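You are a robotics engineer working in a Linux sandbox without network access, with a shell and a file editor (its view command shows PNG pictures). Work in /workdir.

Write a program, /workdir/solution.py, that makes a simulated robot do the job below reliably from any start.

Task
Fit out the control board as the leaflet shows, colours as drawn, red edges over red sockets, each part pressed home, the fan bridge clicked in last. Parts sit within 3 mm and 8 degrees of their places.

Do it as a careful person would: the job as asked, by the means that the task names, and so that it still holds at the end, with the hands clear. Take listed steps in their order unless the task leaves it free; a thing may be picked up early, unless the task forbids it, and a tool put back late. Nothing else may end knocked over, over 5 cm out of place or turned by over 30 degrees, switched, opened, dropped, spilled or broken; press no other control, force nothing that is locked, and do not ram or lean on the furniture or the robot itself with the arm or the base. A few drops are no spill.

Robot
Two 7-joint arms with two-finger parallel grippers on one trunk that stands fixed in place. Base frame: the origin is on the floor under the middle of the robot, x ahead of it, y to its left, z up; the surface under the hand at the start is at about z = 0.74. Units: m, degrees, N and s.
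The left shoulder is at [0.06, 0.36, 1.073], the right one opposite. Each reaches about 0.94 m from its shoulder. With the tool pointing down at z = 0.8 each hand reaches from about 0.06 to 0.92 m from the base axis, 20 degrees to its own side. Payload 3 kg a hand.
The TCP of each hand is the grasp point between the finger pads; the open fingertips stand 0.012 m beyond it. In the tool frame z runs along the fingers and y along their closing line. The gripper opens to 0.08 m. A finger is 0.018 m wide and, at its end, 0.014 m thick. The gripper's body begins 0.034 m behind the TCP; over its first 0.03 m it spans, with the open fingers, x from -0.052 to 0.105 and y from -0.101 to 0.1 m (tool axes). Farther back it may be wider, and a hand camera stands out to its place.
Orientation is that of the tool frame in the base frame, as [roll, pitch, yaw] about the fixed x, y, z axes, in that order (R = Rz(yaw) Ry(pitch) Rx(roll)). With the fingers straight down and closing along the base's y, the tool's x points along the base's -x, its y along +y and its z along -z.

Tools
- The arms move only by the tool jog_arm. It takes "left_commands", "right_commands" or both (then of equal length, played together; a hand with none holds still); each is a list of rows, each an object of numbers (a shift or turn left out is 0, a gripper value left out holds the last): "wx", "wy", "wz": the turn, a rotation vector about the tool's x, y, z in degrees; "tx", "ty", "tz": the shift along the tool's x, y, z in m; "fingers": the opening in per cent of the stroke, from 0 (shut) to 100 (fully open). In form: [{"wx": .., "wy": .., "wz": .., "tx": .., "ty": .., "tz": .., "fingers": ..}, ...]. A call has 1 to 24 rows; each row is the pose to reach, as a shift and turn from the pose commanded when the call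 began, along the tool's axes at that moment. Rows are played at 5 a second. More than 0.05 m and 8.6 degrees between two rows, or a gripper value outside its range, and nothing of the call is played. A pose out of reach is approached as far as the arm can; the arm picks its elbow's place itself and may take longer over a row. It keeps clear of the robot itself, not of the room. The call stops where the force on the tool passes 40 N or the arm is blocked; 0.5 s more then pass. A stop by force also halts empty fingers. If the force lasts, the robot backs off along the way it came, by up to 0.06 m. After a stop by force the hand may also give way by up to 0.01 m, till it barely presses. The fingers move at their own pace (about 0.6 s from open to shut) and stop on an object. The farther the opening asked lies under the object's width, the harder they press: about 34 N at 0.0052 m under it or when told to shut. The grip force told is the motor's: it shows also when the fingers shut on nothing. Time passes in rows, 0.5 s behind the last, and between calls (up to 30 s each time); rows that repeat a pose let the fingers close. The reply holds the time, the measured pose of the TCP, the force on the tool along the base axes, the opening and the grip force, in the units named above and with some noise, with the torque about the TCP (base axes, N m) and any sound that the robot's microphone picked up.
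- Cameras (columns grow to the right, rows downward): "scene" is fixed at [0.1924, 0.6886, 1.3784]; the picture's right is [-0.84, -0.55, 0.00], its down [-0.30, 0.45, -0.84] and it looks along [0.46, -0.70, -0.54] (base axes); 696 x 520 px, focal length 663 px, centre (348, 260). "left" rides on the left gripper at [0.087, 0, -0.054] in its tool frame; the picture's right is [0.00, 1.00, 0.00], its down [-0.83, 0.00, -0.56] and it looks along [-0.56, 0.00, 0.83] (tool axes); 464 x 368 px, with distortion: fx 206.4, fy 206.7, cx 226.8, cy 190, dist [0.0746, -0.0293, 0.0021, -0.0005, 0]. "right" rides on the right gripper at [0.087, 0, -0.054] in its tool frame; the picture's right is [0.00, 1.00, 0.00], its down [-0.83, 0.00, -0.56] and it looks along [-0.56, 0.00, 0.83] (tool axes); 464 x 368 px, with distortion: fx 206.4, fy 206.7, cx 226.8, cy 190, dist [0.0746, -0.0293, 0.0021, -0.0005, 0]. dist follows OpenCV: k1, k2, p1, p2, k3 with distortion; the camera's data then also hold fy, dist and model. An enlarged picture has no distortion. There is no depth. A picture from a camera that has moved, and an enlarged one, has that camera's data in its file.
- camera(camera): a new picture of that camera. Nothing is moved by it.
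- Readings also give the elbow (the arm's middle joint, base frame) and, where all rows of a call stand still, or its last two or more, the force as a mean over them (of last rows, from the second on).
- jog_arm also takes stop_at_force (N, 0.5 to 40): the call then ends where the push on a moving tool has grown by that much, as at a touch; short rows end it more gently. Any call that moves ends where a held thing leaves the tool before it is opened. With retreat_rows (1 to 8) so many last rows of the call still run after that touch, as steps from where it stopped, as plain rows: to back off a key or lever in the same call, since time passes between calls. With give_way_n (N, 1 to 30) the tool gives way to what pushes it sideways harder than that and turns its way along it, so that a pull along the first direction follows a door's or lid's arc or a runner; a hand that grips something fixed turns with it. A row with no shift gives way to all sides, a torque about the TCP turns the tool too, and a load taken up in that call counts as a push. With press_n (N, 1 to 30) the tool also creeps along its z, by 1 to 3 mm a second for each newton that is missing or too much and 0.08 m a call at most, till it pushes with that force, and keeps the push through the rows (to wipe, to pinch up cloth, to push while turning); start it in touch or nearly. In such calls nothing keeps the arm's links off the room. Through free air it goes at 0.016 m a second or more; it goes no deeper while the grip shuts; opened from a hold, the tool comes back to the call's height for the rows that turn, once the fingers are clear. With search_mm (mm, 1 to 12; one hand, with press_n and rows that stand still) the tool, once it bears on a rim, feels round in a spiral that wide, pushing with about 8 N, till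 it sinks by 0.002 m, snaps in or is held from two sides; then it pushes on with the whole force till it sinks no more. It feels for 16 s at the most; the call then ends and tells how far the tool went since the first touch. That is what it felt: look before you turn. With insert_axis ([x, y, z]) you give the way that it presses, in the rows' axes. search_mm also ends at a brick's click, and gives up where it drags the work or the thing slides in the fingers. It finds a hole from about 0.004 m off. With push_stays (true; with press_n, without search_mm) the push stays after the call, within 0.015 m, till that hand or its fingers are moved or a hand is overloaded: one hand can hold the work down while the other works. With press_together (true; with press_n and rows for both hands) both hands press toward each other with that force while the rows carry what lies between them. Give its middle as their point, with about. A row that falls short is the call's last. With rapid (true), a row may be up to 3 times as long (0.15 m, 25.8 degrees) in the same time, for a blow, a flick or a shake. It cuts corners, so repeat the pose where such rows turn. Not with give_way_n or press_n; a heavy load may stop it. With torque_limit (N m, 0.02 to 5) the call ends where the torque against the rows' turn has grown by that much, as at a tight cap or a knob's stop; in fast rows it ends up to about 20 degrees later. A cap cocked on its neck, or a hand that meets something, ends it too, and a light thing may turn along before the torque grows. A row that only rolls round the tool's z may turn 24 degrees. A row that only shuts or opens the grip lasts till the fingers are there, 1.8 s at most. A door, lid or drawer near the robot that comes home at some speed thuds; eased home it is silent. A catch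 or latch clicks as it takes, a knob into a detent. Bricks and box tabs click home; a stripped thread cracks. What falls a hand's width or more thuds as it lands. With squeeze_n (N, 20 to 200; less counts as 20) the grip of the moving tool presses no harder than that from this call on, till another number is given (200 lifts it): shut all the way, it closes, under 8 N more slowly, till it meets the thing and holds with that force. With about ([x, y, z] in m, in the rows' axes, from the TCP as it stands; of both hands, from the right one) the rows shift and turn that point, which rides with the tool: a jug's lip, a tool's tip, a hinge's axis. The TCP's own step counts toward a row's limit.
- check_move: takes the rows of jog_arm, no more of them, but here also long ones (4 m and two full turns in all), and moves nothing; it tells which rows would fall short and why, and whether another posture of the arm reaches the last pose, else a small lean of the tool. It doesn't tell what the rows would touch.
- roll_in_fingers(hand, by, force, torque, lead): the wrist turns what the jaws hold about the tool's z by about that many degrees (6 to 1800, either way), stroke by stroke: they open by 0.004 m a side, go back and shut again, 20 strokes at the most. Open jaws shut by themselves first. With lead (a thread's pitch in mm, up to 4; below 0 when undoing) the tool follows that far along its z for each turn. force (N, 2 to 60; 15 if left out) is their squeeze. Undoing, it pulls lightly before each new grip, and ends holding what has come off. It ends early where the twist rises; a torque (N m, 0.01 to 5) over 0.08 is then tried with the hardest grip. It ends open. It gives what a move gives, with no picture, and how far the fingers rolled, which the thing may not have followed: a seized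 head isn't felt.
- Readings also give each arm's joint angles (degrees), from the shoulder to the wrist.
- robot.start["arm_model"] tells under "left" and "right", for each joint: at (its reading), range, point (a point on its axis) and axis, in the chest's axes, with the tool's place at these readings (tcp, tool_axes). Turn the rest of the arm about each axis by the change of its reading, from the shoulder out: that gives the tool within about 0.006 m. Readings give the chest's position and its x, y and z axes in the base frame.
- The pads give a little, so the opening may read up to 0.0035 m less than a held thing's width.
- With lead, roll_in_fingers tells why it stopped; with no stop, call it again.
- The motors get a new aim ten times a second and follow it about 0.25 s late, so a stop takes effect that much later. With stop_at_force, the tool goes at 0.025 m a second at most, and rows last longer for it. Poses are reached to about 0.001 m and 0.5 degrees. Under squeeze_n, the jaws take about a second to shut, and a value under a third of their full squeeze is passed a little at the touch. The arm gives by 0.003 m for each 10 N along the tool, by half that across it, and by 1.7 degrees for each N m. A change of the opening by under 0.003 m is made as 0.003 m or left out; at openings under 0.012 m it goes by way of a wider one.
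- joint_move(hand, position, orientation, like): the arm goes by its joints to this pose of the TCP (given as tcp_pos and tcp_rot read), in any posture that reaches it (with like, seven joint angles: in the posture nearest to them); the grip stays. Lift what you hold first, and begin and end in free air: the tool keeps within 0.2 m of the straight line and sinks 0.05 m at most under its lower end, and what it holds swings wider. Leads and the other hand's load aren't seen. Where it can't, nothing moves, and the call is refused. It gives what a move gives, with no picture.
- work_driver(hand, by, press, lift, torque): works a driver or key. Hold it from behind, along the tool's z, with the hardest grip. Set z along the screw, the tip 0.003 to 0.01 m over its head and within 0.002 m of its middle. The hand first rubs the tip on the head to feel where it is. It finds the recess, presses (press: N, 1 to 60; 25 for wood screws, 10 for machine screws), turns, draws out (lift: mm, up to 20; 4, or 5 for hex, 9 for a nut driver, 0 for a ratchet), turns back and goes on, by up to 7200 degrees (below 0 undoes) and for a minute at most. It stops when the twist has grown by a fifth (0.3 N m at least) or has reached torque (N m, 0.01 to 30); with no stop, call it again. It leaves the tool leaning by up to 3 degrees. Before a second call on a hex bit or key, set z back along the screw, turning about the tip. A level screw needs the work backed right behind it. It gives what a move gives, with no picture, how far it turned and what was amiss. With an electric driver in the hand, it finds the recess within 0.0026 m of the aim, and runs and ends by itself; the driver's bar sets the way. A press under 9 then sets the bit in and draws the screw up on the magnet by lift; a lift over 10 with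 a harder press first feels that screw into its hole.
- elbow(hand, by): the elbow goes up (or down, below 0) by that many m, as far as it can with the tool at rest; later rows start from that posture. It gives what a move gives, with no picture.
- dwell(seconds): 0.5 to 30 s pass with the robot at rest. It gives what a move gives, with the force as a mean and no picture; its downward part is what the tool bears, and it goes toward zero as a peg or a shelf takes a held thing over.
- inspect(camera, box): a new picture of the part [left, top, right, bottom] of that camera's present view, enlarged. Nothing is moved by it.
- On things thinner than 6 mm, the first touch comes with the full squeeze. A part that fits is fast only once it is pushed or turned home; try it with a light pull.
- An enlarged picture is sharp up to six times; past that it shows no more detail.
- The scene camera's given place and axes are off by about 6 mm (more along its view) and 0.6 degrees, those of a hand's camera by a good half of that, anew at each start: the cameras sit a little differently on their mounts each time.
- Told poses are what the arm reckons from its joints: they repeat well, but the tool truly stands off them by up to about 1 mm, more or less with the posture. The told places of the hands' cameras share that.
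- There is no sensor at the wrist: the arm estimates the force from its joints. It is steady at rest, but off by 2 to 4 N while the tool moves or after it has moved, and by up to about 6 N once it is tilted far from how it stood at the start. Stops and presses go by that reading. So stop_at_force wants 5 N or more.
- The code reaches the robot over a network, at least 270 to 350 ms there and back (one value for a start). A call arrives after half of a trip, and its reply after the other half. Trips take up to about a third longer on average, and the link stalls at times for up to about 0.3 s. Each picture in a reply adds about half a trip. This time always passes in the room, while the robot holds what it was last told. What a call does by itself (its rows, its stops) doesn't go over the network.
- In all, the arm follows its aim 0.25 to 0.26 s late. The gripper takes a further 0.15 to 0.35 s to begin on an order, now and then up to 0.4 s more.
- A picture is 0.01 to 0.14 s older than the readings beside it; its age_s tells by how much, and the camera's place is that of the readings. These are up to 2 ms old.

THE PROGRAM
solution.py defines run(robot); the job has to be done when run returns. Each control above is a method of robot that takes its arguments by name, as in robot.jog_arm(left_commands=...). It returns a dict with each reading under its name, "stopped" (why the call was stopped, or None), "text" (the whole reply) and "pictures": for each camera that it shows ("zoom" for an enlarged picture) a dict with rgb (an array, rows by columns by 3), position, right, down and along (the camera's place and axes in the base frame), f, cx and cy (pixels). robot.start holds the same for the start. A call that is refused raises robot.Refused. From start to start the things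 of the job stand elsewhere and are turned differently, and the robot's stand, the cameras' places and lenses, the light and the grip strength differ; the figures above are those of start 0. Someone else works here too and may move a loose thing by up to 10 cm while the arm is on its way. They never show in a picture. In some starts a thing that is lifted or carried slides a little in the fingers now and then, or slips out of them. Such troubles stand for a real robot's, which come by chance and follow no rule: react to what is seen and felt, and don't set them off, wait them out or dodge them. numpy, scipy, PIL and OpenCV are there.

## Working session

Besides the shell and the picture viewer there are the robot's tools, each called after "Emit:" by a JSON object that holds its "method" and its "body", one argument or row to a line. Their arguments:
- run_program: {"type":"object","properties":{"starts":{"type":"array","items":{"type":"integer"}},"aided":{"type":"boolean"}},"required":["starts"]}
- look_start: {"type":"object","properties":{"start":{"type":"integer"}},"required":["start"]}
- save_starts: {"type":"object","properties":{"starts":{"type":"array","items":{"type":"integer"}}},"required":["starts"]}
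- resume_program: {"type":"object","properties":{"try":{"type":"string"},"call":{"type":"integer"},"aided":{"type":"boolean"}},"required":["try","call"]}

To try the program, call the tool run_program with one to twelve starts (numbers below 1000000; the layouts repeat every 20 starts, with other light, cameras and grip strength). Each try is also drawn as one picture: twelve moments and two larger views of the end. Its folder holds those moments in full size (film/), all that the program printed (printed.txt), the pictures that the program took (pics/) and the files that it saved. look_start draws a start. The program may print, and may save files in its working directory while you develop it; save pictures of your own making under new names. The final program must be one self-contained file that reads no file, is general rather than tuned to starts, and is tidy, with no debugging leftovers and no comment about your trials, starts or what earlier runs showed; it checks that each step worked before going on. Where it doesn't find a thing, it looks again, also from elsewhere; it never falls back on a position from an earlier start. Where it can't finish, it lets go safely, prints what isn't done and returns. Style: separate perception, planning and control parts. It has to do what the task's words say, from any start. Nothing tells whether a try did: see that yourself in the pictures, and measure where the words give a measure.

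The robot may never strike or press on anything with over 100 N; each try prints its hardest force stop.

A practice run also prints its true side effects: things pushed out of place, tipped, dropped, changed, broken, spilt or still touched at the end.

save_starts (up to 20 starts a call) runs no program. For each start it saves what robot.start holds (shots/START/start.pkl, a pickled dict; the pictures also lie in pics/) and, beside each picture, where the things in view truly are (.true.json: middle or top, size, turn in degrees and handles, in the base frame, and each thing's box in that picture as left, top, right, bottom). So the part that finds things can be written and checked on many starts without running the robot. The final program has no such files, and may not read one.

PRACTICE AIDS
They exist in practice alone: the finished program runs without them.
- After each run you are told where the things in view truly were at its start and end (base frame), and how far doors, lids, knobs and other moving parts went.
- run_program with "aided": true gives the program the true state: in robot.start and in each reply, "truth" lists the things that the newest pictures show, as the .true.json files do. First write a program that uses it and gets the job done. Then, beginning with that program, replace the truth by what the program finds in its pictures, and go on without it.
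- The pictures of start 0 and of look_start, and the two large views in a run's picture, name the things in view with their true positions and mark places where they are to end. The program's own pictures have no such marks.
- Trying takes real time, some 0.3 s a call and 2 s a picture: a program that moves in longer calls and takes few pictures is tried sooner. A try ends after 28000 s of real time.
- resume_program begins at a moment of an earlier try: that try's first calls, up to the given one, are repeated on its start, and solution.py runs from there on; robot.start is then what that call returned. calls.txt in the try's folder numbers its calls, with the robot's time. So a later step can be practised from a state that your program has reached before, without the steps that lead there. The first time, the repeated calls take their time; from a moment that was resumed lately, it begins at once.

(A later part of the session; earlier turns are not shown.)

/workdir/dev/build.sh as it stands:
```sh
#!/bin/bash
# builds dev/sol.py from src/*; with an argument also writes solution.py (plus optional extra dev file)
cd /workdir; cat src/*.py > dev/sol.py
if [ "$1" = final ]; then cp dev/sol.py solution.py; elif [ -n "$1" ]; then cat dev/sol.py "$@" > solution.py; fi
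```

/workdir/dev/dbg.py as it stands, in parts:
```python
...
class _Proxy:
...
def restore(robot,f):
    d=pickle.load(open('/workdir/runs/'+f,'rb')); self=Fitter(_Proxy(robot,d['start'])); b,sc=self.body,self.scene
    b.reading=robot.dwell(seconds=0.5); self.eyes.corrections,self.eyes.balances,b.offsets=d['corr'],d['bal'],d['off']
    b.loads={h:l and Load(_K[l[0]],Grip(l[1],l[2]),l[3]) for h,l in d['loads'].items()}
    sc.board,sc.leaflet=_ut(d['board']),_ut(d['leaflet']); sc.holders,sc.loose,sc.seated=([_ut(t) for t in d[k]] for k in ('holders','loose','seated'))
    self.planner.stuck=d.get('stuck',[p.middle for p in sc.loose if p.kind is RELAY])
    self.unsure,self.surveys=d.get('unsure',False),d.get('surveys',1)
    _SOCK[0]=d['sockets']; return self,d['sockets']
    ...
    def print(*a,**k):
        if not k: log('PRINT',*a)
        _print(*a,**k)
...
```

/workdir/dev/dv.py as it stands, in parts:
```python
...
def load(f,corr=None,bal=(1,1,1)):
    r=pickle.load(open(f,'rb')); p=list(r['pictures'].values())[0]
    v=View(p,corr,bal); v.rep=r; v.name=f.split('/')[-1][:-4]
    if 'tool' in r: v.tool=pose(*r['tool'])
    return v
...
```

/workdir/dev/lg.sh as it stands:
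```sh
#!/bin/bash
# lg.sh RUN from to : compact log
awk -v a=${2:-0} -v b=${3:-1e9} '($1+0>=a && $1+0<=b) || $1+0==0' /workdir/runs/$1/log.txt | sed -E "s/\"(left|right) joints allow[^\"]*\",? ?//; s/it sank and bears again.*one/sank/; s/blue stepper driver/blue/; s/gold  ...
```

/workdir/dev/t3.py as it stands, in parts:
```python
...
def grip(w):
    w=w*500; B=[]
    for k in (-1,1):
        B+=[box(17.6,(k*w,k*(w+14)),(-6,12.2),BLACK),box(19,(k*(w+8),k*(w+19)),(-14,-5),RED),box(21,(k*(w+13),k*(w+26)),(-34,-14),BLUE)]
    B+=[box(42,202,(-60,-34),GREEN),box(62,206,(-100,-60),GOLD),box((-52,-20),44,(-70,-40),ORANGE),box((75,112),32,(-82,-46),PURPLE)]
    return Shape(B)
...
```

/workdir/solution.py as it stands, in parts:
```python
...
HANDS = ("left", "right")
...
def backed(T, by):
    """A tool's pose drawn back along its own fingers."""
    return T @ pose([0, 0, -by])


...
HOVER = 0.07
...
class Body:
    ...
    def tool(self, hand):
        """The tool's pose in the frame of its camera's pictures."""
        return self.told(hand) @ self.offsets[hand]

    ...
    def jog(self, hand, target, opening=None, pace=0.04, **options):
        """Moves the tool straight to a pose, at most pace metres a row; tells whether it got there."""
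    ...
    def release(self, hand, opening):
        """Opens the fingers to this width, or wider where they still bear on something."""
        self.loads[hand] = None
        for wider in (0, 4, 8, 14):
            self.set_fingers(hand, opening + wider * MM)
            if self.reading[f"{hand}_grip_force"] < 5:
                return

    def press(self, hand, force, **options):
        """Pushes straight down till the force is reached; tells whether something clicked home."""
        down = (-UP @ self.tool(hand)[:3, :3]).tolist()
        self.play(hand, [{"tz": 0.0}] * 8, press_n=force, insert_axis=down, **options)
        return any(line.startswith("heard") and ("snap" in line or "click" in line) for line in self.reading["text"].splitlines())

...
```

Emit:
{"method": "run_program", "body": {
  "starts": [64,70,73,74,76,77,78,79,80,91,82,89],
  "aided": true
}}

```text
start 64: the program ran to its end; ended at 1150 s after 494 calls; force stops 0; side effects: none; picture: runs/033_start64/film.png
truly, at the start (base frame, m): stepper driver middle [0.369, 0.056, 0.749], turned -60.0 degrees; terminal plug middle [0.373, -0.151, 0.747], turned -54.0 degrees; relay middle [0.29, -0.156, 0.748], turned -21.0 degrees; stepper driver middle [0.317, 0.094, 0.749], turned 5.0 degrees; terminal plug middle [0.465, 0.081, 0.747], turned -140.0 degrees; stepper driver middle [0.344, 0.286, 0.749], turned 100.0 degrees; blade fuse middle [0.333, -0.25, 0.756], turned -80.0 degrees; stepper driver middle [0.274, -0.075, 0.749], turned -155.0 degrees; firmware stick middle [0.35, -0.352, 0.766], turned -80.0 degrees; radio module middle [0.376, -0.067, 0.75], turned 114.0 degrees; blade fuse middle [0.397, -0.291, 0.756], turned -80.0 degrees; fan bridge middle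 [0.496, -0.304, 0.763], turned -94.0 degrees; parts holder middle [0.369, -0.296, 0.748], turned -80.0 degrees; leaflet middle [0.714, -0.104, 0.873], turned -90.0 degrees; parts holder middle [0.465, 0.185, 0.746], turned -90.0 degrees
truly, at the end (base frame, m): stepper driver middle [0.525, -0.066, 0.771], turned -90.0 degrees; terminal plug middle [0.433, 0.026, 0.77], turned -90.0 degrees; relay middle [0.483, 0.012, 0.775], turned 90.0 degrees; stepper driver middle [0.525, -0.002, 0.771], turned -90.0 degrees; terminal plug middle [0.433, -0.012, 0.77], turned -90.0 degrees; stepper driver middle [0.525, -0.098, 0.771], turned -90.0 degrees; blade fuse middle [0.436, -0.092, 0.77], turned -89.0 degrees; stepper driver middle [0.525, -0.034, 0.771], turned -90.0 degrees; firmware stick middle [0.455, -0.131, 0.781], turned -90.0 degrees; radio module middle [0.481, -0.09, 0.769], turned -90.0 degrees; blade fuse middle [0.436, -0.054, 0.77], turned -90.0 degrees; fan bridge middle [0.525, -0.05, 0.781], turned -90.0 degrees; parts holder middle [0.37, -0.297, 0.748], turned -80.0 degrees; folded teal t-shirt middle [0.494, 0.638, 0.769], turned -89.0 degrees; parts holder middle [0.465, 0.185, 0.746], turned -90.0 degrees; folded teal t-shirt middle [0.501, 0.641, 0.749], turned -91.0 degrees
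Trouble: the terminal plug has shifted in the fingers.
All parts are fitted.

start 70: the program ran to its end; ended at 1116 s after 506 calls; force stops 0; side effects: none; picture: runs/033_start70/film.png
truly, at the start (base frame, m): stepper driver middle [0.705, 0.16, 0.749], turned 5.0 degrees; terminal plug middle [0.548, 0.234, 0.747], turned -22.0 degrees; relay middle [0.551, 0.174, 0.752], turned 148.0 degrees; stepper driver middle [0.401, 0.014, 0.749], turned -106.0 degrees; terminal plug middle [0.454, 0.006, 0.747], turned 105.0 degrees; stepper driver middle [0.458, 0.198, 0.749], turned -144.0 degrees; blade fuse middle [0.42, -0.289, 0.756], turned -73.0 degrees; stepper driver middle [0.451, -0.196, 0.749], turned -148.0 degrees; firmware stick middle [0.45, -0.389, 0.766], turned -73.0 degrees; radio module middle [0.436, -0.138, 0.75], turned 13.0 degrees; blade fuse middle [0.489, -0.323, 0.756], turned -73.0 degrees; fan bridge middle [0.675, -0.465, 0.763], turned 123.0 degrees; parts holder middle [0.462, -0.331, 0.748], turned -73.0 degrees; parts holder middle [0.552, 0.115, 0.746], turned -90.0 degrees; leaflet middle [0.823, -0.1, 0.873], turned -90.0 degrees
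truly, at the end (base frame, m): stepper driver middle [0.625, -0.116, 0.771], turned -90.0 degrees; terminal plug middle [0.533, -0.024, 0.77], turned -89.0 degrees; relay middle [0.583, -0.038, 0.775], turned -90.0 degrees; stepper driver middle [0.625, -0.084, 0.771], turned -90.0 degrees; terminal plug middle [0.533, -0.062, 0.77], turned -90.0 degrees; stepper driver middle [0.625, -0.052, 0.771], turned -90.0 degrees; blade fuse middle [0.536, -0.142, 0.77], turned -90.0 degrees; stepper driver middle [0.625, -0.148, 0.771], turned -90.0 degrees; firmware stick middle [0.555, -0.181, 0.781], turned -90.0 degrees; radio module middle [0.581, -0.14, 0.769], turned -90.0 degrees; blade fuse middle [0.536, -0.104, 0.77], turned -90.0 degrees; fan bridge middle [0.625, -0.1, 0.781], turned -90.0 degrees; parts holder middle [0.462, -0.331, 0.748], turned -73.0 degrees; folded teal t-shirt middle [0.593, 0.588, 0.769], turned -89.0 degrees; folded teal t-shirt middle [0.6, 0.591, 0.749], turned -91.0 degrees; parts holder middle [0.552, 0.115, 0.746], turned -90.0 degrees
Trouble: the blue stepper driver has shifted in the fingers.
Trouble: the blue stepper driver has shifted in the fingers.
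Trouble: the relay has shifted in the fingers.
All parts are fitted.

start 73: the program ran to its end; ended at 1172 s after 535 calls; force stops 0; side effects: none; picture: runs/033_start73/film.png
truly, at the start (base frame, m): stepper driver middle [0.702, 0.071, 0.749], turned -157.0 degrees; terminal plug middle [0.489, 0.085, 0.747], turned -108.0 degrees; relay middle [0.471, -0.093, 0.748], turned 56.0 degrees; stepper driver middle [0.516, -0.04, 0.749], turned 32.0 degrees; terminal plug middle [0.779, 0.141, 0.747], turned -133.0 degrees; stepper driver middle [0.735, 0.148, 0.749], turned 0.0 degrees; blade fuse middle [0.472, -0.3, 0.756], turned -80.0 degrees; stepper driver middle [0.434, -0.035, 0.749], turned 30.0 degrees; firmware stick middle [0.491, -0.402, 0.766], turned -80.0 degrees; radio module middle [0.584, -0.49, 0.75], turned 45.0 degrees; blade fuse middle [0.537, -0.341, 0.756], turned -80.0 degrees; fan bridge middle [0.778, -0.446, 0.763], turned 169.0 degrees; parts holder middle [0.615, 0.135, 0.746], turned -90.0 degrees; parts holder middle [0.509, -0.346, 0.748], turned -80.0 degrees; leaflet middle [0.9, -0.12, 0.873], turned -106.0 degrees
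truly, at the end (base frame, m): stepper driver middle [0.675, -0.116, 0.771], turned -90.0 degrees; terminal plug middle [0.583, -0.024, 0.77], turned -89.0 degrees; relay middle [0.633, -0.038, 0.775], turned 90.0 degrees; stepper driver middle [0.675, -0.084, 0.771], turned -89.0 degrees; terminal plug middle [0.583, -0.062, 0.77], turned -90.0 degrees; stepper driver middle [0.675, -0.052, 0.771], turned -90.0 degrees; blade fuse middle [0.586, -0.142, 0.77], turned -89.0 degrees; stepper driver middle [0.675, -0.148, 0.771], turned -90.0 degrees; firmware stick middle [0.606, -0.181, 0.781], turned -90.0 degrees; radio module middle [0.631, -0.14, 0.769], turned -90.0 degrees; blade fuse middle [0.586, -0.104, 0.77], turned -90.0 degrees; fan bridge middle [0.675, -0.1, 0.781], turned -90.0 degrees; parts holder middle [0.509, -0.346, 0.748], turned -80.0 degrees; folded teal t-shirt middle [0.643, 0.588, 0.769], turned -89.0 degrees
Trouble: the radio module is no longer where it was.
All parts are fitted.

start 74: the program ran to its end; ended at 1040 s after 479 calls; force stops 0; side effects: none; picture: runs/033_start74/film.png
truly, at the start (base frame, m): stepper driver middle [0.497, 0.118, 0.749], turned -17.0 degrees; terminal plug middle [0.79, 0.194, 0.747], turned 81.0 degrees; relay middle [0.734, 0.277, 0.76], turned -93.0 degrees; stepper driver middle [0.742, 0.105, 0.749], turned 30.0 degrees; terminal plug middle [0.638, 0.176, 0.751], turned 166.0 degrees; stepper driver middle [0.511, 0.194, 0.749], turned -61.0 degrees; blade fuse middle [0.55, -0.25, 0.756], turned -81.0 degrees; stepper driver middle [0.538, -0.103, 0.749], turned -53.0 degrees; firmware stick middle [0.566, -0.352, 0.766], turned -81.0 degrees; radio module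 middle [0.543, -0.173, 0.75], turned 37.0 degrees; blade fuse middle [0.613, -0.292, 0.756], turned -81.0 degrees; fan bridge middle [0.772, -0.327, 0.763], turned -95.0 degrees; parts holder middle [0.585, -0.297, 0.748], turned -81.0 degrees; parts holder middle [0.691, 0.223, 0.746], turned -97.0 degrees
truly, at the end (base frame, m): stepper driver middle [0.725, -0.066, 0.771], turned -90.0 degrees; terminal plug middle [0.633, 0.026, 0.77], turned -90.0 degrees; relay middle [0.683, 0.013, 0.775], turned -90.0 degrees; stepper driver middle [0.725, -0.098, 0.771], turned -90.0 degrees; terminal plug middle [0.633, -0.012, 0.77], turned -90.0 degrees; stepper driver middle [0.725, -0.002, 0.771], turned -90.0 degrees; blade fuse middle [0.636, -0.092, 0.77], turned -89.0 degrees; stepper driver middle [0.725, -0.034, 0.771], turned -89.0 degrees; firmware stick middle [0.655, -0.131, 0.781], turned -90.0 degrees; radio module middle [0.681, -0.09, 0.769], turned -90.0 degrees; blade fuse middle [0.636, -0.053, 0.77], turned -91.0 degrees; fan bridge middle [0.725, -0.05, 0.781], turned -90.0 degrees; parts holder middle [0.585, -0.297, 0.748], turned -81.0 degrees
All parts are fitted.

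start 76: the program ran to its end; ended at 1097 s after 548 calls; force stops 0; side effects: none; picture: runs/033_start76/film.png
truly, at the start (base frame, m): stepper driver middle [0.539, 0.186, 0.749], turned -160.0 degrees; terminal plug middle [0.541, -0.169, 0.747], turned -83.0 degrees; relay middle [0.58, 0.101, 0.748], turned -160.0 degrees; stepper driver middle [0.51, -0.102, 0.749], turned 12.0 degrees; terminal plug middle [0.794, 0.237, 0.747], turned -82.0 degrees; stepper driver middle [0.531, 0.121, 0.749], turned 106.0 degrees; blade fuse middle [0.567, -0.276, 0.756], turned -86.0 degrees; stepper driver middle [0.532, 0.013, 0.749], turned 84.0 degrees; firmware stick middle [0.573, -0.38, 0.766], turned -86.0 degrees; radio module middle [0.479, -0.225, 0.75], turned 44.0 degrees; blade fuse middle [0.626, -0.325, 0.756], turned -86.0 degrees; fan bridge middle [0.881, -0.382, 0.763], turned 163.0 degrees; parts holder middle [0.598, -0.327, 0.748], turned -86.0 degrees; parts holder middle [0.665, 0.185, 0.746], turned -90.0 degrees; leaflet middle [0.892, -0.04, 0.873], turned -95.0 degrees
truly, at the end (base frame, m): stepper driver middle [0.725, -0.066, 0.771], turned -90.0 degrees; terminal plug middle [0.633, 0.026, 0.77], turned -90.0 degrees; relay middle [0.683, 0.012, 0.775], turned -90.0 degrees; stepper driver middle [0.725, -0.002, 0.771], turned -90.0 degrees; terminal plug middle [0.633, -0.012, 0.77], turned -90.0 degrees; stepper driver middle [0.725, -0.098, 0.771], turned -90.0 degrees; blade fuse middle [0.636, -0.092, 0.77], turned -89.0 degrees; stepper driver middle [0.725, -0.034, 0.771], turned -90.0 degrees; firmware stick middle [0.656, -0.131, 0.781], turned -90.0 degrees; radio module middle [0.681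, -0.09, 0.769], turned -90.0 degrees; blade fuse middle [0.636, -0.054, 0.77], turned -90.0 degrees; fan bridge middle [0.725, -0.05, 0.781], turned -90.0 degrees; parts holder middle [0.598, -0.327, 0.748], turned -87.0 degrees
Trouble: the blue stepper driver has shifted in the fingers.
Trouble: the blue stepper driver did not click home.
Trouble: no free way for the right hand.
Trouble: no free way for the right hand.
Trouble: no free way for the right hand.
Trouble: no free way for the right hand.
All parts are fitted.

start 77: the program ran to its end; ended at 1242 s after 554 calls; force stops 0; side effects: none; picture: runs/033_start77/film.png
truly, at the start (base frame, m): stepper driver middle [0.705, 0.117, 0.749], turned -112.0 degrees; terminal plug middle [0.744, -0.136, 0.747], turned 9.0 degrees; relay middle [0.573, 0.215, 0.752], turned 73.0 degrees; stepper driver middle [0.506, 0.255, 0.749], turned 170.0 degrees; terminal plug middle [0.806, 0.241, 0.747], turned -17.0 degrees; stepper driver middle [0.536, 0.038, 0.749], turned -105.0 degrees; blade fuse middle [0.544, -0.244, 0.756], turned -92.0 degrees; stepper driver middle [0.432, -0.072, 0.749], turned -146.0 degrees; firmware stick middle [0.54, -0.348, 0.766], turned -92.0 degrees; radio module middle [0.439, -0.233, 0.75], turned 123.0 degrees; blade fuse middle [0.598, -0.299, 0.756], turned -92.0 degrees; fan bridge middle [0.714, -0.276, 0.763], turned 102.0 degrees; parts holder middle [0.615, 0.185, 0.746], turned -90.0 degrees; parts holder middle [0.57, -0.297, 0.748], turned -92.0 degrees
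truly, at the end (base frame, m): stepper driver middle [0.675, -0.066, 0.771], turned -90.0 degrees; terminal plug middle [0.583, -0.012, 0.77], turned -90.0 degrees; relay middle [0.633, 0.012, 0.775], turned 90.0 degrees; stepper driver middle [0.675, -0.002, 0.771], turned -90.0 degrees; terminal plug middle [0.583, 0.026, 0.77], turned -90.0 degrees; stepper driver middle [0.675, -0.098, 0.771], turned -90.0 degrees; blade fuse middle [0.586, -0.092, 0.77], turned -89.0 degrees; stepper driver middle [0.675, -0.034, 0.771], turned -91.0 degrees; firmware stick middle [0.605, -0.131, 0.781], turned -90.0 degrees; radio module middle [0.631, -0.09, 0.769], turned -90.0 degrees; blade fuse middle [0.586, -0.054, 0.77], turned -90.0 degrees; fan bridge middle [0.675, -0.05, 0.781], turned 90.0 degrees; parts holder middle [0.569, -0.297, 0.748], turned -92.0 degrees; parts holder middle [0.615, 0.185, 0.746], turned -90.0 degrees; folded teal t-shirt middle [0.644, 0.638, 0.769], turned -89.0 degrees
Trouble: the gold stepper driver did not click home.
Trouble: the gold stepper driver did not click home.
All parts are fitted.

start 78: the program ran to its end; ended at 1260 s after 574 calls; force stops 0; side effects: none; picture: runs/033_start78/film.png
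truly, at the start (base frame, m): stepper driver middle [0.634, 0.075, 0.751], turned 40.0 degrees; terminal plug middle [0.539, -0.085, 0.747], turned -18.0 degrees; relay middle [0.714, 0.172, 0.76], turned -85.0 degrees; stepper driver middle [0.518, 0.064, 0.749], turned 41.0 degrees; terminal plug middle [0.485, 0.148, 0.747], turned 44.0 degrees; stepper driver middle [0.499, -0.008, 0.749], turned 125.0 degrees; blade fuse middle [0.548, -0.23, 0.756], turned -90.0 degrees; stepper driver middle [0.699, -0.249, 0.749], turned 112.0 degrees; firmware stick middle [0.549, -0.334, 0.766], turned -90.0 degrees; radio module middle [0.746, 0.098, 0.75], turned 93.0 degrees; blade fuse middle [0.604, -0.282, 0.756], turned -90.0 degrees; fan bridge middle [0.841, -0.3, 0.763], turned 178.0 degrees; parts holder middle [0.576, -0.282, 0.748], turned -90.0 degrees; parts holder middle [0.689, 0.211, 0.746], turned -88.0 degrees
truly, at the end (base frame, m): stepper driver middle [0.725, -0.066, 0.771], turned -89.0 degrees; terminal plug middle [0.633, -0.012, 0.77], turned -90.0 degrees; relay middle [0.683, 0.012, 0.775], turned -90.0 degrees; stepper driver middle [0.725, -0.098, 0.771], turned -90.0 degrees; terminal plug middle [0.633, 0.026, 0.77], turned -90.0 degrees; stepper driver middle [0.725, -0.034, 0.771], turned -90.0 degrees; blade fuse middle [0.636, -0.092, 0.77], turned -89.0 degrees; stepper driver middle [0.725, -0.002, 0.771], turned -90.0 degrees; firmware stick middle [0.656, -0.131, 0.781], turned -90.0 degrees; radio module middle [0.681, -0.09, 0.769], turned -90.0 degrees; blade fuse middle [0.636, -0.054, 0.77], turned -90.0 degrees; fan bridge middle [0.725, -0.05, 0.781], turned -90.0 degrees; parts holder middle [0.576, -0.282, 0.748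], turned -90.0 degrees
Trouble: the blue stepper driver slipped out of the fingers.
Trouble: the gold stepper driver has shifted in the fingers.
Trouble: the radio module did not click home.
All parts are fitted.

start 79: the program ran to its end; ended at 1394 s after 653 calls; force stops 0; side effects: none; picture: runs/033_start79/film.png
truly, at the start (base frame, m): stepper driver middle [0.785, 0.121, 0.749], turned 19.0 degrees; terminal plug middle [0.53, -0.024, 0.747], turned -145.0 degrees; relay middle [0.718, 0.155, 0.75], turned -139.0 degrees; stepper driver middle [0.551, 0.104, 0.749], turned 160.0 degrees; terminal plug middle [0.743, 0.069, 0.747], turned 48.0 degrees; stepper driver middle [0.479, -0.103, 0.749], turned 166.0 degrees; blade fuse middle [0.587, -0.283, 0.756], turned -90.0 degrees; stepper driver middle [0.532, -0.164, 0.749], turned -78.0 degrees; firmware stick middle [0.587, -0.387, 0.766], turned -90.0 degrees; radio module middle [0.538, -0.453, 0.75], turned -2.0 degrees; blade fuse middle [0.643, -0.335, 0.756], turned -90.0 degrees; fan bridge middle [0.831, -0.421, 0.763], turned -165.0 degrees; parts holder middle [0.615, -0.335, 0.748], turned -90.0 degrees; parts holder middle [0.649, 0.136, 0.746], turned -86.0 degrees
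truly, at the end (base frame, m): stepper driver middle [0.725, -0.116, 0.771], turned -91.0 degrees; terminal plug middle [0.633, -0.062, 0.77], turned -90.0 degrees; relay middle [0.683, -0.038, 0.775], turned -90.0 degrees; stepper driver middle [0.725, -0.148, 0.771], turned -90.0 degrees; terminal plug middle [0.633, -0.024, 0.77], turned -90.0 degrees; stepper driver middle [0.725, -0.052, 0.771], turned -90.0 degrees; blade fuse middle [0.636, -0.142, 0.77], turned -90.0 degrees; stepper driver middle [0.725, -0.084, 0.771], turned -90.0 degrees; firmware stick middle [0.656, -0.181, 0.781], turned -90.0 degrees; radio module middle [0.681, -0.14, 0.769], turned -90.0 degrees; blade fuse middle [0.636, -0.103, 0.77], turned -90.0 degrees; fan bridge middle [0.725, -0.1, 0.781], turned -90.0 degrees; parts holder middle [0.615, -0.335, 0.748], turned -90.0 degrees
Trouble: no blue stepper driver is within reach.
Trouble: the blue stepper driver slipped out of the fingers.
Trouble: the terminal plug slipped out of the fingers.
All parts are fitted.

start 80: the program ran to its end; ended at 1447 s after 659 calls; force stops 0; side effects: none; picture: runs/033_start80/film.png
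truly, at the start (base frame, m): stepper driver middle [0.811, 0.308, 0.749], turned 140.0 degrees; terminal plug middle [0.711, 0.244, 0.751], turned 55.0 degrees; relay middle [0.71, 0.125, 0.762], turned -131.0 degrees; stepper driver middle [0.508, 0.162, 0.749], turned -142.0 degrees; terminal plug middle [0.538, -0.042, 0.747], turned -77.0 degrees; stepper driver middle [0.587, 0.024, 0.749], turned -85.0 degrees; blade fuse middle [0.57, -0.216, 0.756], turned -86.0 degrees; stepper driver middle [0.738, -0.17, 0.752], turned -94.0 degrees; firmware stick middle [0.578, -0.319, 0.766], turned -86.0 degrees; radio module middle [0.674, -0.393, 0.75], turned -67.0 degrees; blade fuse middle [0.63, -0.263, 0.756], turned -86.0 degrees; fan bridge middle [0.808, -0.375, 0.763], turned -89.0 degrees; parts holder middle [0.602, -0.266, 0.748], turned -86.0 degrees; parts holder middle [0.665, 0.167, 0.746], turned -88.0 degrees
truly, at the end (base frame, m): stepper driver middle [0.725, -0.066, 0.771], turned -90.0 degrees; terminal plug middle [0.633, -0.012, 0.77], turned -90.0 degrees; relay middle [0.683, 0.012, 0.775], turned 90.0 degrees; stepper driver middle [0.725, -0.002, 0.771], turned -90.0 degrees; terminal plug middle [0.633, 0.026, 0.77], turned -89.0 degrees; stepper driver middle [0.725, -0.034, 0.771], turned -90.0 degrees; blade fuse middle [0.636, -0.092, 0.77], turned -90.0 degrees; stepper driver middle [0.725, -0.098, 0.771], turned -90.0 degrees; firmware stick middle [0.655, -0.131, 0.781], turned -90.0 degrees; radio module middle [0.681, -0.09, 0.769], turned -90.0 degrees; blade fuse middle [0.636, -0.054, 0.77], turned -90.0 degrees; fan bridge middle [0.725, -0.05, 0.781], turned -90.0 degrees; parts holder middle [0.602, -0.265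, 0.748], turned -86.0 degrees
Trouble: the relay is stuck in its holder.
Trouble: the relay is stuck in its holder.
Trouble: the relay is stuck in its holder.
Trouble: no free way for the right hand.
Trouble: no free way for the right hand.
Trouble: no free way for the right hand.
Trouble: no free way for the right hand.
All parts are fitted.

start 91: the program ran to its end; ended at 1398 s after 643 calls; force stops 0; side effects: none; picture: runs/033_start91/film.png
truly, at the start (base frame, m): stepper driver middle [0.523, -0.046, 0.749], turned -61.0 degrees; terminal plug middle [0.458, 0.047, 0.747], turned -138.0 degrees; relay middle [0.735, -0.004, 0.748], turned 178.0 degrees; stepper driver middle [0.592, 0.158, 0.753], turned 137.0 degrees; terminal plug middle [0.496, 0.147, 0.747], turned -142.0 degrees; stepper driver middle [0.657, 0.11, 0.749], turned -27.0 degrees; blade fuse middle [0.487, -0.199, 0.756], turned -112.0 degrees; stepper driver middle [0.636, -0.438, 0.749], turned -35.0 degrees; firmware stick middle [0.448, -0.295, 0.766], turned -112.0 degrees; radio module middle [0.488, -0.088, 0.75], turned -154.0 degrees; blade fuse middle [0.52, -0.268, 0.756], turned -112.0 degrees; fan bridge middle [0.656, -0.28, 0.763], turned -100.0 degrees; parts holder middle [0.636, 0.232, 0.746], turned -87.0 degrees; parts holder middle [0.494, -0.257, 0.748], turned -112.0 degrees; leaflet middle [0.873, -0.081, 0.873], turned -87.0 degrees
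truly, at the end (base frame, m): stepper driver middle [0.675, -0.066, 0.771], turned -90.0 degrees; terminal plug middle [0.583, -0.012, 0.77], turned -90.0 degrees; relay middle [0.634, 0.013, 0.776], turned 90.0 degrees; stepper driver middle [0.675, -0.098, 0.771], turned -90.0 degrees; terminal plug middle [0.583, 0.026, 0.77], turned -90.0 degrees; stepper driver middle [0.675, -0.034, 0.771], turned -90.0 degrees; blade fuse middle [0.586, -0.092, 0.77], turned -89.0 degrees; stepper driver middle [0.675, -0.002, 0.771], turned -90.0 degrees; firmware stick middle [0.605, -0.131, 0.781], turned -90.0 degrees; radio module middle [0.631, -0.09, 0.769], turned -90.0 degrees; blade fuse middle [0.586, -0.054, 0.77], turned -89.0 degrees; fan bridge middle [0.675, -0.05, 0.781], turned -90.0 degrees; parts holder middle [0.494, -0.258, 0.748], turned -112.0 degrees; parts holder middle [0.636, 0.232, 0.746], turned -87.0 degrees
Trouble: the blue stepper driver has shifted in the fingers.
Trouble: the gold stepper driver has shifted in the fingers.
Trouble: the gold stepper driver slipped out of the fingers.
Trouble: the gold stepper driver has shifted in the fingers.
Trouble: the relay has shifted in the fingers.
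Trouble: the terminal plug slipped out of the fingers.
Trouble: the terminal plug has shifted in the fingers.
All parts are fitted.

start 82: the program ran to its end; ended at 1170 s after 544 calls; force stops 0; side effects: none; picture: runs/033_start82/film.png
truly, at the start (base frame, m): stepper driver middle [0.474, 0.074, 0.749], turned -102.0 degrees; terminal plug middle [0.717, 0.179, 0.747], turned -19.0 degrees; relay middle [0.472, -0.133, 0.748], turned 44.0 degrees; stepper driver middle [0.738, 0.04, 0.749], turned -114.0 degrees; terminal plug middle [0.765, 0.158, 0.747], turned 42.0 degrees; stepper driver middle [0.762, -0.16, 0.749], turned -42.0 degrees; blade fuse middle [0.55, -0.359, 0.756], turned -118.0 degrees; stepper driver middle [0.565, -0.474, 0.753], turned 130.0 degrees; firmware stick middle [0.502, -0.45, 0.766], turned -118.0 degrees; radio module middle [0.604, -0.029, 0.753], turned -132.0 degrees; blade fuse middle [0.575, -0.431, 0.756], turned -118.0 degrees; fan bridge middle [0.762, -0.45, 0.763], turned 82.0 degrees; parts holder middle [0.551, -0.418, 0.748], turned -118.0 degrees; parts holder middle [0.615, 0.085, 0.746], turned -90.0 degrees
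truly, at the end (base frame, m): stepper driver middle [0.675, -0.166, 0.771], turned -90.0 degrees; terminal plug middle [0.583, -0.074, 0.77], turned -90.0 degrees; relay middle [0.633, -0.088, 0.775], turned 91.0 degrees; stepper driver middle [0.675, -0.198, 0.771], turned -90.0 degrees; terminal plug middle [0.583, -0.112, 0.77], turned -90.0 degrees; stepper driver middle [0.675, -0.134, 0.771], turned -90.0 degrees; blade fuse middle [0.586, -0.192, 0.77], turned -89.0 degrees; stepper driver middle [0.675, -0.102, 0.771], turned -90.0 degrees; firmware stick middle [0.605, -0.231, 0.78], turned -90.0 degrees; radio module middle [0.631, -0.19, 0.769], turned -90.0 degrees; blade fuse middle [0.586, -0.154, 0.77], turned -90.0 degrees; fan bridge middle [0.675, -0.15, 0.781], turned 90.0 degrees; parts holder middle [0.551, -0.417, 0.748], turned -118.0 degrees; folded teal t-shirt middle [0.643, 0.538, 0.769], turned -89.0 degrees; folded teal t-shirt middle [0.65, 0.541, 0.749], turned -91.0 degrees
Trouble: the gold stepper driver is no longer where it was.
All parts are fitted.

start 89: the program ran to its end; ended at 1248 s after 558 calls; force stops 0; side effects: none; picture: runs/033_start89/film.png
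truly, at the start (base frame, m): stepper driver middle [0.767, 0.1, 0.749], turned 51.0 degrees; terminal plug middle [0.609, 0.098, 0.749], turned 85.0 degrees; relay middle [0.507, -0.144, 0.748], turned 92.0 degrees; stepper driver middle [0.481, 0.21, 0.749], turned 147.0 degrees; terminal plug middle [0.667, 0.205, 0.751], turned 70.0 degrees; stepper driver middle [0.548, -0.03, 0.749], turned -166.0 degrees; blade fuse middle [0.63, -0.283, 0.756], turned -90.0 degrees; stepper driver middle [0.684, -0.212, 0.749], turned -52.0 degrees; firmware stick middle [0.63, -0.387, 0.766], turned -90.0 degrees; radio module middle [0.696, 0.121, 0.75], turned 160.0 degrees; blade fuse middle [0.686, -0.336, 0.756], turned -90.0 degrees; fan bridge middle [0.846, -0.269, 0.763], turned -1.0 degrees; parts holder middle [0.605, 0.186, 0.746], turned -101.0 degrees; parts holder middle [0.658, -0.336, 0.748], turned -90.0 degrees; folded teal t-shirt middle [0.694, 0.638, 0.769], turned -89.0 degrees
truly, at the end (base frame, m): stepper driver middle [0.725, -0.066, 0.771], turned -90.0 degrees; terminal plug middle [0.633, -0.012, 0.77], turned -90.0 degrees; relay middle [0.683, 0.012, 0.775], turned 89.0 degrees; stepper driver middle [0.725, -0.098, 0.771], turned -90.0 degrees; terminal plug middle [0.633, 0.026, 0.77], turned -90.0 degrees; stepper driver middle [0.725, -0.034, 0.771], turned -90.0 degrees; blade fuse middle [0.636, -0.092, 0.77], turned -89.0 degrees; stepper driver middle [0.725, -0.002, 0.771], turned -90.0 degrees; firmware stick middle [0.656, -0.13, 0.781], turned -90.0 degrees; radio module middle [0.681, -0.09, 0.769], turned -90.0 degrees; blade fuse middle [0.636, -0.054, 0.77], turned -90.0 degrees; fan bridge middle [0.725, -0.05,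 0.781], turned 90.0 degrees; parts holder middle [0.658, -0.336, 0.748], turned -90.0 degrees; parts holder middle [0.605, 0.186, 0.746], turned -101.0 degrees
Trouble: no free way for the right hand.
Trouble: no free way for the right hand.
Trouble: no free way for the right hand.
Trouble: no free way for the right hand.
All parts are fitted.
```

```bash
cd /workdir; for s in 76 80 89; do echo == $s; dev/lg.sh 033_start$s 0 1e9 190 | grep -B7 -A22 -m1 "no free way" | cut -c1-190; done
```

```text
== 76
 821.4 SEAT right 7
 828.0    REFUSED it found no way there; nothing moved
 828.0    swing right False 59 [ 32.  76.   8.  29.   4.  71. -82.] None
 828.0    REFUSED it found no way there; nothing moved
 828.0    swing right False 58 [ 31.  74.   8.  33.   3.  69. -81.] None
 828.0    REFUSED it found no way there; nothing moved
 828.0    swing right False 58 [ 31.  74.   8.  33.   3.  69. -81.] None
 828.0 PRINT Trouble: no free way for the right hand.
 828.0 SEAT right 7
 828.0    REFUSED it found no way there; nothing moved
 828.0    swing right False 58 [ 31.  74.   8.  33.   3.  69. -81.] None
 828.0    REFUSED it found no way there; nothing moved
 828.0    swing right False 58 [ 31.  74.   8.  33.   3.  69. -81.] None
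 828.0    REFUSED it found no way there; nothing moved
 828.0    swing right False 58 [ 31.  74.   8.  33.   3.  69. -81.] None
 828.0 PRINT Trouble: no free way for the right hand.
 828.0 SEAT right 7
 828.0    REFUSED it found no way there; nothing moved
 828.0    swing right False 58 [ 31.  74.   8.  33.   3.  69. -81.] None
 828.0    REFUSED it found no way there; nothing moved
 828.0    swing right False 58 [ 31.  74.   8.  33.   3.  69. -81.] None
 828.0    REFUSED it found no way there; nothing moved
 828.0    swing right False 58 [ 31.  74.   8.  33.   3.  69. -81.] None
 828.0 PRINT Trouble: no free way for the right hand.
 828.0 SEAT right 7
 828.0    REFUSED it found no way there; nothing moved
 828.0    swing right False 58 [ 31.  74.   8.  33.   3.  69. -81.] None
 828.0    REFUSED it found no way there; nothing moved
 828.0    swing right False 58 [ 31.  74.   8.  33.   3.  69. -81.] None
 828.0    REFUSED it found no way there; nothing moved
== 80
1200.5 SEAT right 7
1207.0    REFUSED it found no way there; nothing moved
1207.0    swing right False 59 [ 31.  77.   8.  27.   4.  72. -82.] None
1207.0    REFUSED it found no way there; nothing moved
1207.0    swing right False 58 [ 32.  77.   7.  28.   3.  71. -81.] None
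1207.0    REFUSED it found no way there; nothing moved
1207.0    swing right False 58 [ 32.  77.   7.  28.   3.  71. -81.] None
1207.0 PRINT Trouble: no free way for the right hand.
1207.0 SEAT right 7
1207.0    REFUSED it found no way there; nothing moved
1207.0    swing right False 58 [ 32.  77.   7.  28.   3.  71. -81.] None
1207.0    REFUSED it found no way there; nothing moved
1207.0    swing right False 58 [ 32.  77.   7.  28.   3.  71. -81.] None
1207.0    REFUSED it found no way there; nothing moved
1207.0    swing right False 58 [ 32.  77.   7.  28.   3.  71. -81.] None
1207.0 PRINT Trouble: no free way for the right hand.
1207.0 SEAT right 7
1207.0    REFUSED it found no way there; nothing moved
1207.0    swing right False 58 [ 32.  77.   7.  28.   3.  71. -81.] None
1207.0    REFUSED it found no way there; nothing moved
1207.0    swing right False 58 [ 32.  77.   7.  28.   3.  71. -81.] None
1207.0    REFUSED it found no way there; nothing moved
1207.0    swing right False 58 [ 32.  77.   7.  28.   3.  71. -81.] None
1207.0 PRINT Trouble: no free way for the right hand.
1207.0 SEAT right 7
1207.0    REFUSED it found no way there; nothing moved
1207.0    swing right False 58 [ 32.  77.   7.  28.   3.  71. -81.] None
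1207.0    REFUSED it found no way there; nothing moved
1207.0    swing right False 58 [ 32.  77.   7.  28.   3.  71. -81.] None
1207.0    REFUSED it found no way there; nothing moved
== 89
 964.8 SEAT right 7
 971.8    REFUSED it found no way there; nothing moved
 971.8    swing right False 60 [ 32.  77.   8.  27.   4.  72. -82.] None
 971.8    REFUSED it found no way there; nothing moved
 971.8    swing right False 58 [ 32.  76.   7.  29.   3.  71. -80.] None
 971.8    REFUSED it found no way there; nothing moved
 971.8    swing right False 58 [ 32.  76.   7.  29.   3.  71. -80.] None
 971.8 PRINT Trouble: no free way for the right hand.
 971.8 SEAT right 7
 971.8    REFUSED it found no way there; nothing moved
 971.8    swing right False 58 [ 32.  76.   7.  29.   3.  71. -80.] None
 971.8    REFUSED it found no way there; nothing moved
 971.8    swing right False 58 [ 32.  76.   7.  29.   3.  71. -80.] None
 971.8    REFUSED it found no way there; nothing moved
 971.8    swing right False 58 [ 32.  76.   7.  29.   3.  71. -80.] None
 971.8 PRINT Trouble: no free way for the right hand.
 971.8 SEAT right 7
 971.8    REFUSED it found no way there; nothing moved
 971.8    swing right False 58 [ 32.  76.   7.  29.   3.  71. -80.] None
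 971.8    REFUSED it found no way there; nothing moved
 971.8    swing right False 58 [ 32.  76.   7.  29.   3.  71. -80.] None
 971.8    REFUSED it found no way there; nothing moved
 971.8    swing right False 58 [ 32.  76.   7.  29.   3.  71. -80.] None
 971.8 PRINT Trouble: no free way for the right hand.
 971.8 SEAT right 7
 971.8    REFUSED it found no way there; nothing moved
 971.8    swing right False 58 [ 32.  76.   7.  29.   3.  71. -80.] None
 971.8    REFUSED it found no way there; nothing moved
 971.8    swing right False 58 [ 32.  76.   7.  29.   3.  71. -80.] None
 971.8    REFUSED it found no way there; nothing moved
```

```bash
cd /workdir && dev/lg.sh 033_start76 815 960 170 | grep -v "REFUSED\|swing right False"; awk '$1>815 && $1<860' runs/033_start76/carry.txt; grep -c REFUSED runs/0{20,21,29,33}_start*/log.txt | grep -v ":0"; grep -h -A1 REFUSED runs/0{20,21,29}_start*/log.txt | grep swing | cut -c8-100 | sort | uniq -c | sort -rn | head -20; python -c "
import pickle;d=pickle.load(open('runs/033_start76/st_0821.4.pkl','rb'));print(d['start']['arm_model']['right']['range'])"
```

```text
 821.4   hand OK o075 s0.93 c0.95 [-0.2 -0.4  0. ] [ 0.2 -0.   0. ] T err [-0.6  1.6 -0.1] tilt 45/45
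 821.4 SEAT right 7
 828.0 PRINT Trouble: no free way for the right hand.
 828.0 SEAT right 7
 828.0 PRINT Trouble: no free way for the right hand.
 828.0 SEAT right 7
 828.0 PRINT Trouble: no free way for the right hand.
 828.0 SEAT right 7
 828.0 PRINT Trouble: no free way for the right hand.
 828.0 PUT right [-346. -120.   22.]
 845.9    play right {'stop_at_force': 6} ["stopped in row 7 (right hand): the force on the tool changed by as much as was asked; the commanded pose now lies on the row's
 845.9    jog short right [ 0.6 -0.  -0.5] [-0.1 -0.   0.1]
 862.6   identify o076_id terminal plug [-361. -120.    8.] T err [-1.1  0.9  0.9] tilt 44/44
 862.6 PICK terminal plug right w15.6 lean29 own15 m0.50 at [ 0.  -2.8 16.7] close [-1.  0.  0.]
 875.5   conf OK o077 s0.84 c0.80 [ 0.6  0.8 -1.3] [-0.4 -0.  -0.2] T err [-0.5  2.3  0.6] tilt 44/44
 881.2   closed right 0.0147 42.6 [-0.2, 1.2, -0.1]
 884.3   hand OK o078 s0.92 c0.76 [-0.   0.3  0.9] [ 2.  -0.3 -0.7] T err [-0.4  1.1  0.7] tilt 46/46
 884.3 SEAT right 7
 892.7   hand OK o079 s0.89 c0.93 [0.1 0.  0.1] [ 0.3 -0.1 -0.3] T err [-0.4  2.1  0.2] tilt 0/0
 892.7   board o080_board [-0.1 -0.2  0.2] [-0.  0.  0.] s0.80
 903.6   press CLICK 25 ['search_mm'] [0.5 0.2 0. ] [ 0.4  1.2 -0.2] 0.0147
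 906.0   press NOCLICK 25 [] [ 0.4  0.3 -0.3] [ 0.3  1.  -0.2] 0.0147
 909.8    jog short right [-1.7 -1.  10.9] [-0.1 -0.5 -0.1]
 909.8   conf OK o081 s0.86 c0.96 [ 0.3 -0.   0.4] [-0.8  0.2  0.4] T err [-1.3  2.1  0.6] tilt 1/1
 909.8 PICK yellow fuse right w5.2 lean0 own0 m1.23 at [-0.   0.  16.3] close [0. 1. 0.]
 919.1   conf OK o082 s0.92 c0.79 [ 0.6  0.2 -0. ] [-0.1 -0.   0.2] T err [-0.4  1.9  0.2] tilt 0/0
 924.0   closed right 0.0035 43.4 [0.5, -0.1, 0.3]
 926.3   along o083 False
 928.1   hand OK o084 s0.71 c0.55 [-0.2 -0.5  0.1] [ 0.4 -0.3  0.4] T err [-0.3  2.   0.6] tilt 0/0
 928.1 SEAT right 9
 938.6   hand OK o085 s0.75 c0.55 [-0.3 -0.1 -0. ] [-0.5  0.6 -0.2] T err [-0.8  1.7  0.2] tilt 1/1
 938.6   board o086_board [-0.1  0.1  0.2] [-0. -0.  0.] s0.73
 952.4   press CLICK 25 ['search_mm'] [-1.7 -0.1  0.3] [-0.2  0.4  1.2] 0.0035
 954.8   press NOCLICK 25 [] [-1.6 -0.7 -0.1] [-0.3  0.7  1.3] 0.0035
 959.9    jog short right [ 0.7 -0.5 11.9] [ 0.1 -0.4  0. ]
 959.9   conf OK o087 s0.89 c0.93 [-0.4  0.1  0.4] [0.4 0.7 1.2] T err [-0.6  2.2  0.7] tilt 2/1
 959.9 PICK red fuse right w5.2 lean0 own0 m1.21 at [-0.   0.  16.3] close [0. 1. 0.]
 823.5 right [-172.   38.  109.] 24 mm 0 deg 2.1 s
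 825.8 right [-172.   39.  110.] 1 mm 69 deg 2.3 s
 828.0 right [-171.   39.  109.] 1 mm 68 deg 2.2 s
 828.0 right [-171.   39.  109.] 0 mm 0 deg 0.0 s
 828.0 right [-171.   39.  109.] 0 mm 0 deg 0.0 s
 828.0 right [-171.   39.  109.] 0 mm 0 deg 0.0 s
 828.0 right [-171.   39.  109.] 0 mm 0 deg 0.0 s
 828.0 right [-171.   39.  109.] 0 mm 0 deg 0.0 s
 828.0 right [-171.   39.  109.] 0 mm 0 deg 0.0 s
 828.0 right [-171.   39.  109.] 0 mm 0 deg 0.0 s
 828.0 right [-171.   39.  109.] 0 mm 0 deg 0.0 s
 828.0 right [-171.   39.  109.] 0 mm 0 deg 0.0 s
 828.0 right [-171.   39.  109.] 0 mm 0 deg 0.0 s
 828.0 right [-171.   39.  109.] 0 mm 0 deg 0.0 s
 828.0 right [-171.   39.  109.] 0 mm 0 deg 0.0 s
 838.1 right [-232.  -41.   89.] 103 mm 67 deg 10.1 s
 840.5 right [-295. -100.   69.] 89 mm 69 deg 2.4 s
 841.7 right [-294. -120.   69.] 20 mm 0 deg 1.2 s
runs/021_start36/log.txt:12
runs/029_start52/log.txt:1
runs/033_start74/log.txt:1
runs/033_start76/log.txt:12
runs/033_start80/log.txt:12
runs/033_start89/log.txt:12
      8    swing right False 48 [ 17.  61.  28.  79.  28.   8. -68.] None
      4    swing right False 49 [ 17.  61.  28.  79.  28.   8. -68.] None
      1    swing right False 61 [ 64.  44. -12. 106.  50. -24. -22.] None
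[[-164.0, 164.0], [-99.0, 99.0], [-164.0, 164.0], [6.0, 174.0], [-164.0, 164.0], [-33.0, 179.0], [-209.0, 119.0]]
```

```bash
cd /workdir && cat > dev/x5.py <<'E'
def _run(robot):
    fitter,sockets=restore(robot,open('/workdir/dev/resume.txt').read().strip())
    b=fitter.body; hand=next(h for h in HANDS if b.loads[h]); _SEAT[0]=3
    def tr(w):
        t=b.reading['text']; print(w,b.reading['time'],b.reading[hand+'_tcp_pos'],b.reading[hand+'_contact_force'],[l for l in t.split('\n') if l and not l.startswith(('left_','right_','chest','time','truth'))])
    tr('start')
    b.press(hand,25); tr('press')
    b.reading=robot.dwell(seconds=0.5); tr('dwell')
    b.press(hand,3); tr('ease')
    b.release(hand,b.loads[hand].grip.opening-0.002); tr('open')
    b.jog(hand, backed(b.tool(hand), HOVER), pace=0.015); tr('back')
E
dev/build.sh dev/dbg.py; cat dev/x5.py >> solution.py; for s in 76 77 78; do echo == $s; dev/lg.sh 033_start$s 0 1e9 170 | grep -B5 -A7 "did not click" | grep -v "jog short"; done; dev/lg.sh 033_start79 0 300 170 | head -40
```

```text
== 76
 344.5 SEAT left 1
 350.2   hand OK o028 s0.95 c0.97 [-0.6 -0.   0.5] [ 0.  -0.6  0.1] T err [-0.9  1.4  1.3] tilt 1/1
 350.2   board o029_board [ 1.6 -0.1  0.1] [0.1 0.1 0.2] s0.84
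 358.5   press NOCLICK 25 ['search_mm'] [-0.6 -0.7  3.3] [ 1.1 -0.5  0.1] 0.0118
 361.5   hand OK o030 s0.93 c0.96 [1.4 0.1 0.4] [ 0.1 -3.3 -0. ] T err [-1.1  0.2  0.2] tilt 4/3
 361.5 PRINT Trouble: the blue did not click home.
 361.5 SEAT left 1
 364.8   hand OK o031 s0.91 c0.96 [-0.1  0.   0.2] [-0.  -0.5  0.1] T err [-1.2  1.1  1. ] tilt 1/1
 364.8   board o032_board [ 1.6  0.  -0. ] [0.1 0.1 0.1] s0.80
 374.0   press CLICK 30 ['search_mm'] [ 1.2  0.  -0.5] [ 0.1  0.2 -0.2] 0.0118
 376.4   press NOCLICK 25 [] [ 1.6  0.6 -0.8] [ 0.2  0.2 -0.2] 0.0118
 380.6   conf OK o033 s0.80 c0.95 [-0.6  0.   2.2] [-0.1  2.2 -0.2] T err [-0.8  1.3  2.3] tilt 2/2
== 77
 583.5 SEAT right 2
 603.6   hand OK o046 s0.69 c0.82 [ 0.3 -0.1  0.4] [-0.3  0.9  0.3] T err [-1.7  2.1 -1.5] tilt 1/1
 603.6   board o047_board [ 0.6  0.6 -0.2] [ 0.  -0.1 -0. ] s0.76
 632.2   press NOCLICK 25 ['search_mm'] [ 2.  -2.8 -2.2] [0.  0.1 0.1] 0.012
 635.6   hand OK o048 s0.81 c0.85 [ 0.1 -0.1  0.2] [-0.4 -0.7 -0.1] T err [-1.1  2.3 -2.1] tilt 0/1
 635.6 PRINT Trouble: the gold did not click home.
 635.6 SEAT right 2
 643.3   hand OK o049 s0.71 c0.82 [0.1 0.2 0.1] [ 0.7  0.1 -0.7] T err [-1.5  2.  -2.1] tilt 1/1
 643.3   board o050_board [ 0.4  0.7 -0.3] [ 0.1 -0.1  0. ] s0.76
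 657.2   press NOCLICK 30 ['search_mm'] [ 2.6  0.4 -1.7] [ 0.1 -0.1 -0.4] 0.012
 659.7   press NOCLICK 30 [] [ 1.7  2.1 -3.1] [ 0.6  0.1 -0.3] 0.0123
 663.1   hand OK o051 s0.82 c0.84 [ 0.4 -0.2  1.6] [-0.2 -0.8 -0. ] T err [-1.5  1.9 -1.6] tilt 1/1
 663.1 PRINT Trouble: the gold did not click home.
 663.1 SEAT right 2
 670.9   hand OK o052 s0.71 c0.82 [-0.   0.1  0. ] [ 0.2  0.1 -0.2] T err [-1.1  1.9 -2.4] tilt 1/1
 670.9   board o053_board [ 0.4  0.5 -0.5] [ 0.1 -0.  -0. ] s0.75
 685.0   press CLICK 30 ['search_mm'] [-1.3 -0.1 -2.5] [ 0.9 -0.8 -0.5] 0.0123
 687.5   press NOCLICK 25 [] [-1.4  0.4 -2.8] [ 1.  -0.8 -0.5] 0.0123
 692.0   conf OK o054 s0.69 c0.83 [-0.1  0.1  0.4] [ 0.6  1.2 -0.4] T err [-1.1  0.3 -0. ] tilt 0/1
== 78
 798.4 SEAT left 4
 813.7   hand OK o058 s0.84 c0.95 [ 0.1 -0.1 -0.1] [-0.1 -0.2  0.4] T err [-0.  -2.5  0.3] tilt 0/0
 813.7   board o059_board [ 1.3  1.4 -0.3] [ 0.1 -0.2 -0. ] s0.69
 825.0   press NOCLICK 25 ['search_mm'] [0.5 1.8 5. ] [-0.2 -1.4  0.2] 0.015
 828.1   hand OK o060 s0.86 c0.92 [-0.1  0.2  0.2] [0.2 0.5 0. ] T err [ 0.6 -2.3  0.3] tilt 1/1
 828.1 PRINT Trouble: the radio module did not click home.
 828.1 SEAT left 4
 832.5   hand OK o061 s0.80 c0.94 [-0.  -0.2 -0.1] [-0.1  0.1 -0. ] T err [-0.4 -2.4  0. ] tilt 1/0
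 832.5   board o062_board [ 1.5  1.2 -0.1] [ 0.1 -0.2  0.1] s0.70
 845.9   press CLICK 30 ['search_mm'] [ 1.   1.1 -0.2] [ 0.5 -0.6 -0.3] 0.015
 848.4   press NOCLICK 25 [] [ 1.2  1.4 -0.4] [ 0.7 -0.7 -0.3] 0.015
 852.8   conf OK o063 s0.83 c0.81 [-0.2  0.6  0.7] [ 0.3 -0.7 -0.2] T err [ 1.  -2.6  0.7] tilt 0/1
  34.5 calib left [-1.5 -1.1 -8.1] [ 0.3 -0.2 -0.1]
  58.8 calib right [ 0.2  1.8 -2.1] [ 0.3 -0.1 -0.4]
  62.9   board o001_board [ 1.2 -1.1  0.5] [0.1 0.  0. ] s0.81
  62.9 sockets [0, 1, 3, 2, 4, 5, 6, 7, 9, 8, 10, 11] [683.88 -99.51 740.  ]
  62.9 SURVEY 0
  97.1   identify o002_id fan bridge [322. 146.  23.] T err [-0.9 -0.3  0.1] tilt 0/0
 106.0   identify o003_id firmware stick [287. -97.  26.] T err [-0.4  0.2 -0.2] tilt 0/0
 116.4   identify o004_id blue [   3. -206.    9.] T err [-1.  -0.1 -0. ] tilt 106/106
 130.6   identify o005_id blue [  65. -153.    9.] T err [-1.  -0.1 -0.1] tilt 106/106
 146.7   identify o006_id red fuse [235. -42.  16.] T err [-0.7  0.2 -0.1] tilt 0/0
 154.6   identify o007_id yellow fuse [183. -98.  16.] T err [-1.   0.3  0.2] tilt 0/0
 165.4   identify o008_id radio module [ 353. -147.   10.] T err [-1.3 -0.1 -0.3] tilt 0/0
 179.6   identify o009_id relay [-254.   34.   10.] T err [ 0.1 -0.5 -0.2] tilt 85/85
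 197.2   identify o010_id terminal plug [-168.   59.    7.] T err [-0.4 -0.9  0.3] tilt 90/90
 205.4   identify o011_id terminal plug [ -75. -154.    7.] T err [ 0.3 -0.7  0.3] tilt 90/90
 215.7   identify o012_id gold [-220.  101.    9.] T err [-0.7 -0.4 -0.1] tilt 106/106
 233.7   identify o013_id None None None
 241.0   identify o014_id None None None
 271.9   identify o015_id None None None
 279.5   identify o016_id None None None
 289.7 surveyed; missing ['blue'] holders 2 leaflet [  5. 186.   0.]
 289.7 PICK blue right w23.0 lean1 own105 m0.12 at [8.2 0.  3.1] close [ 0. -1.  0.]
```

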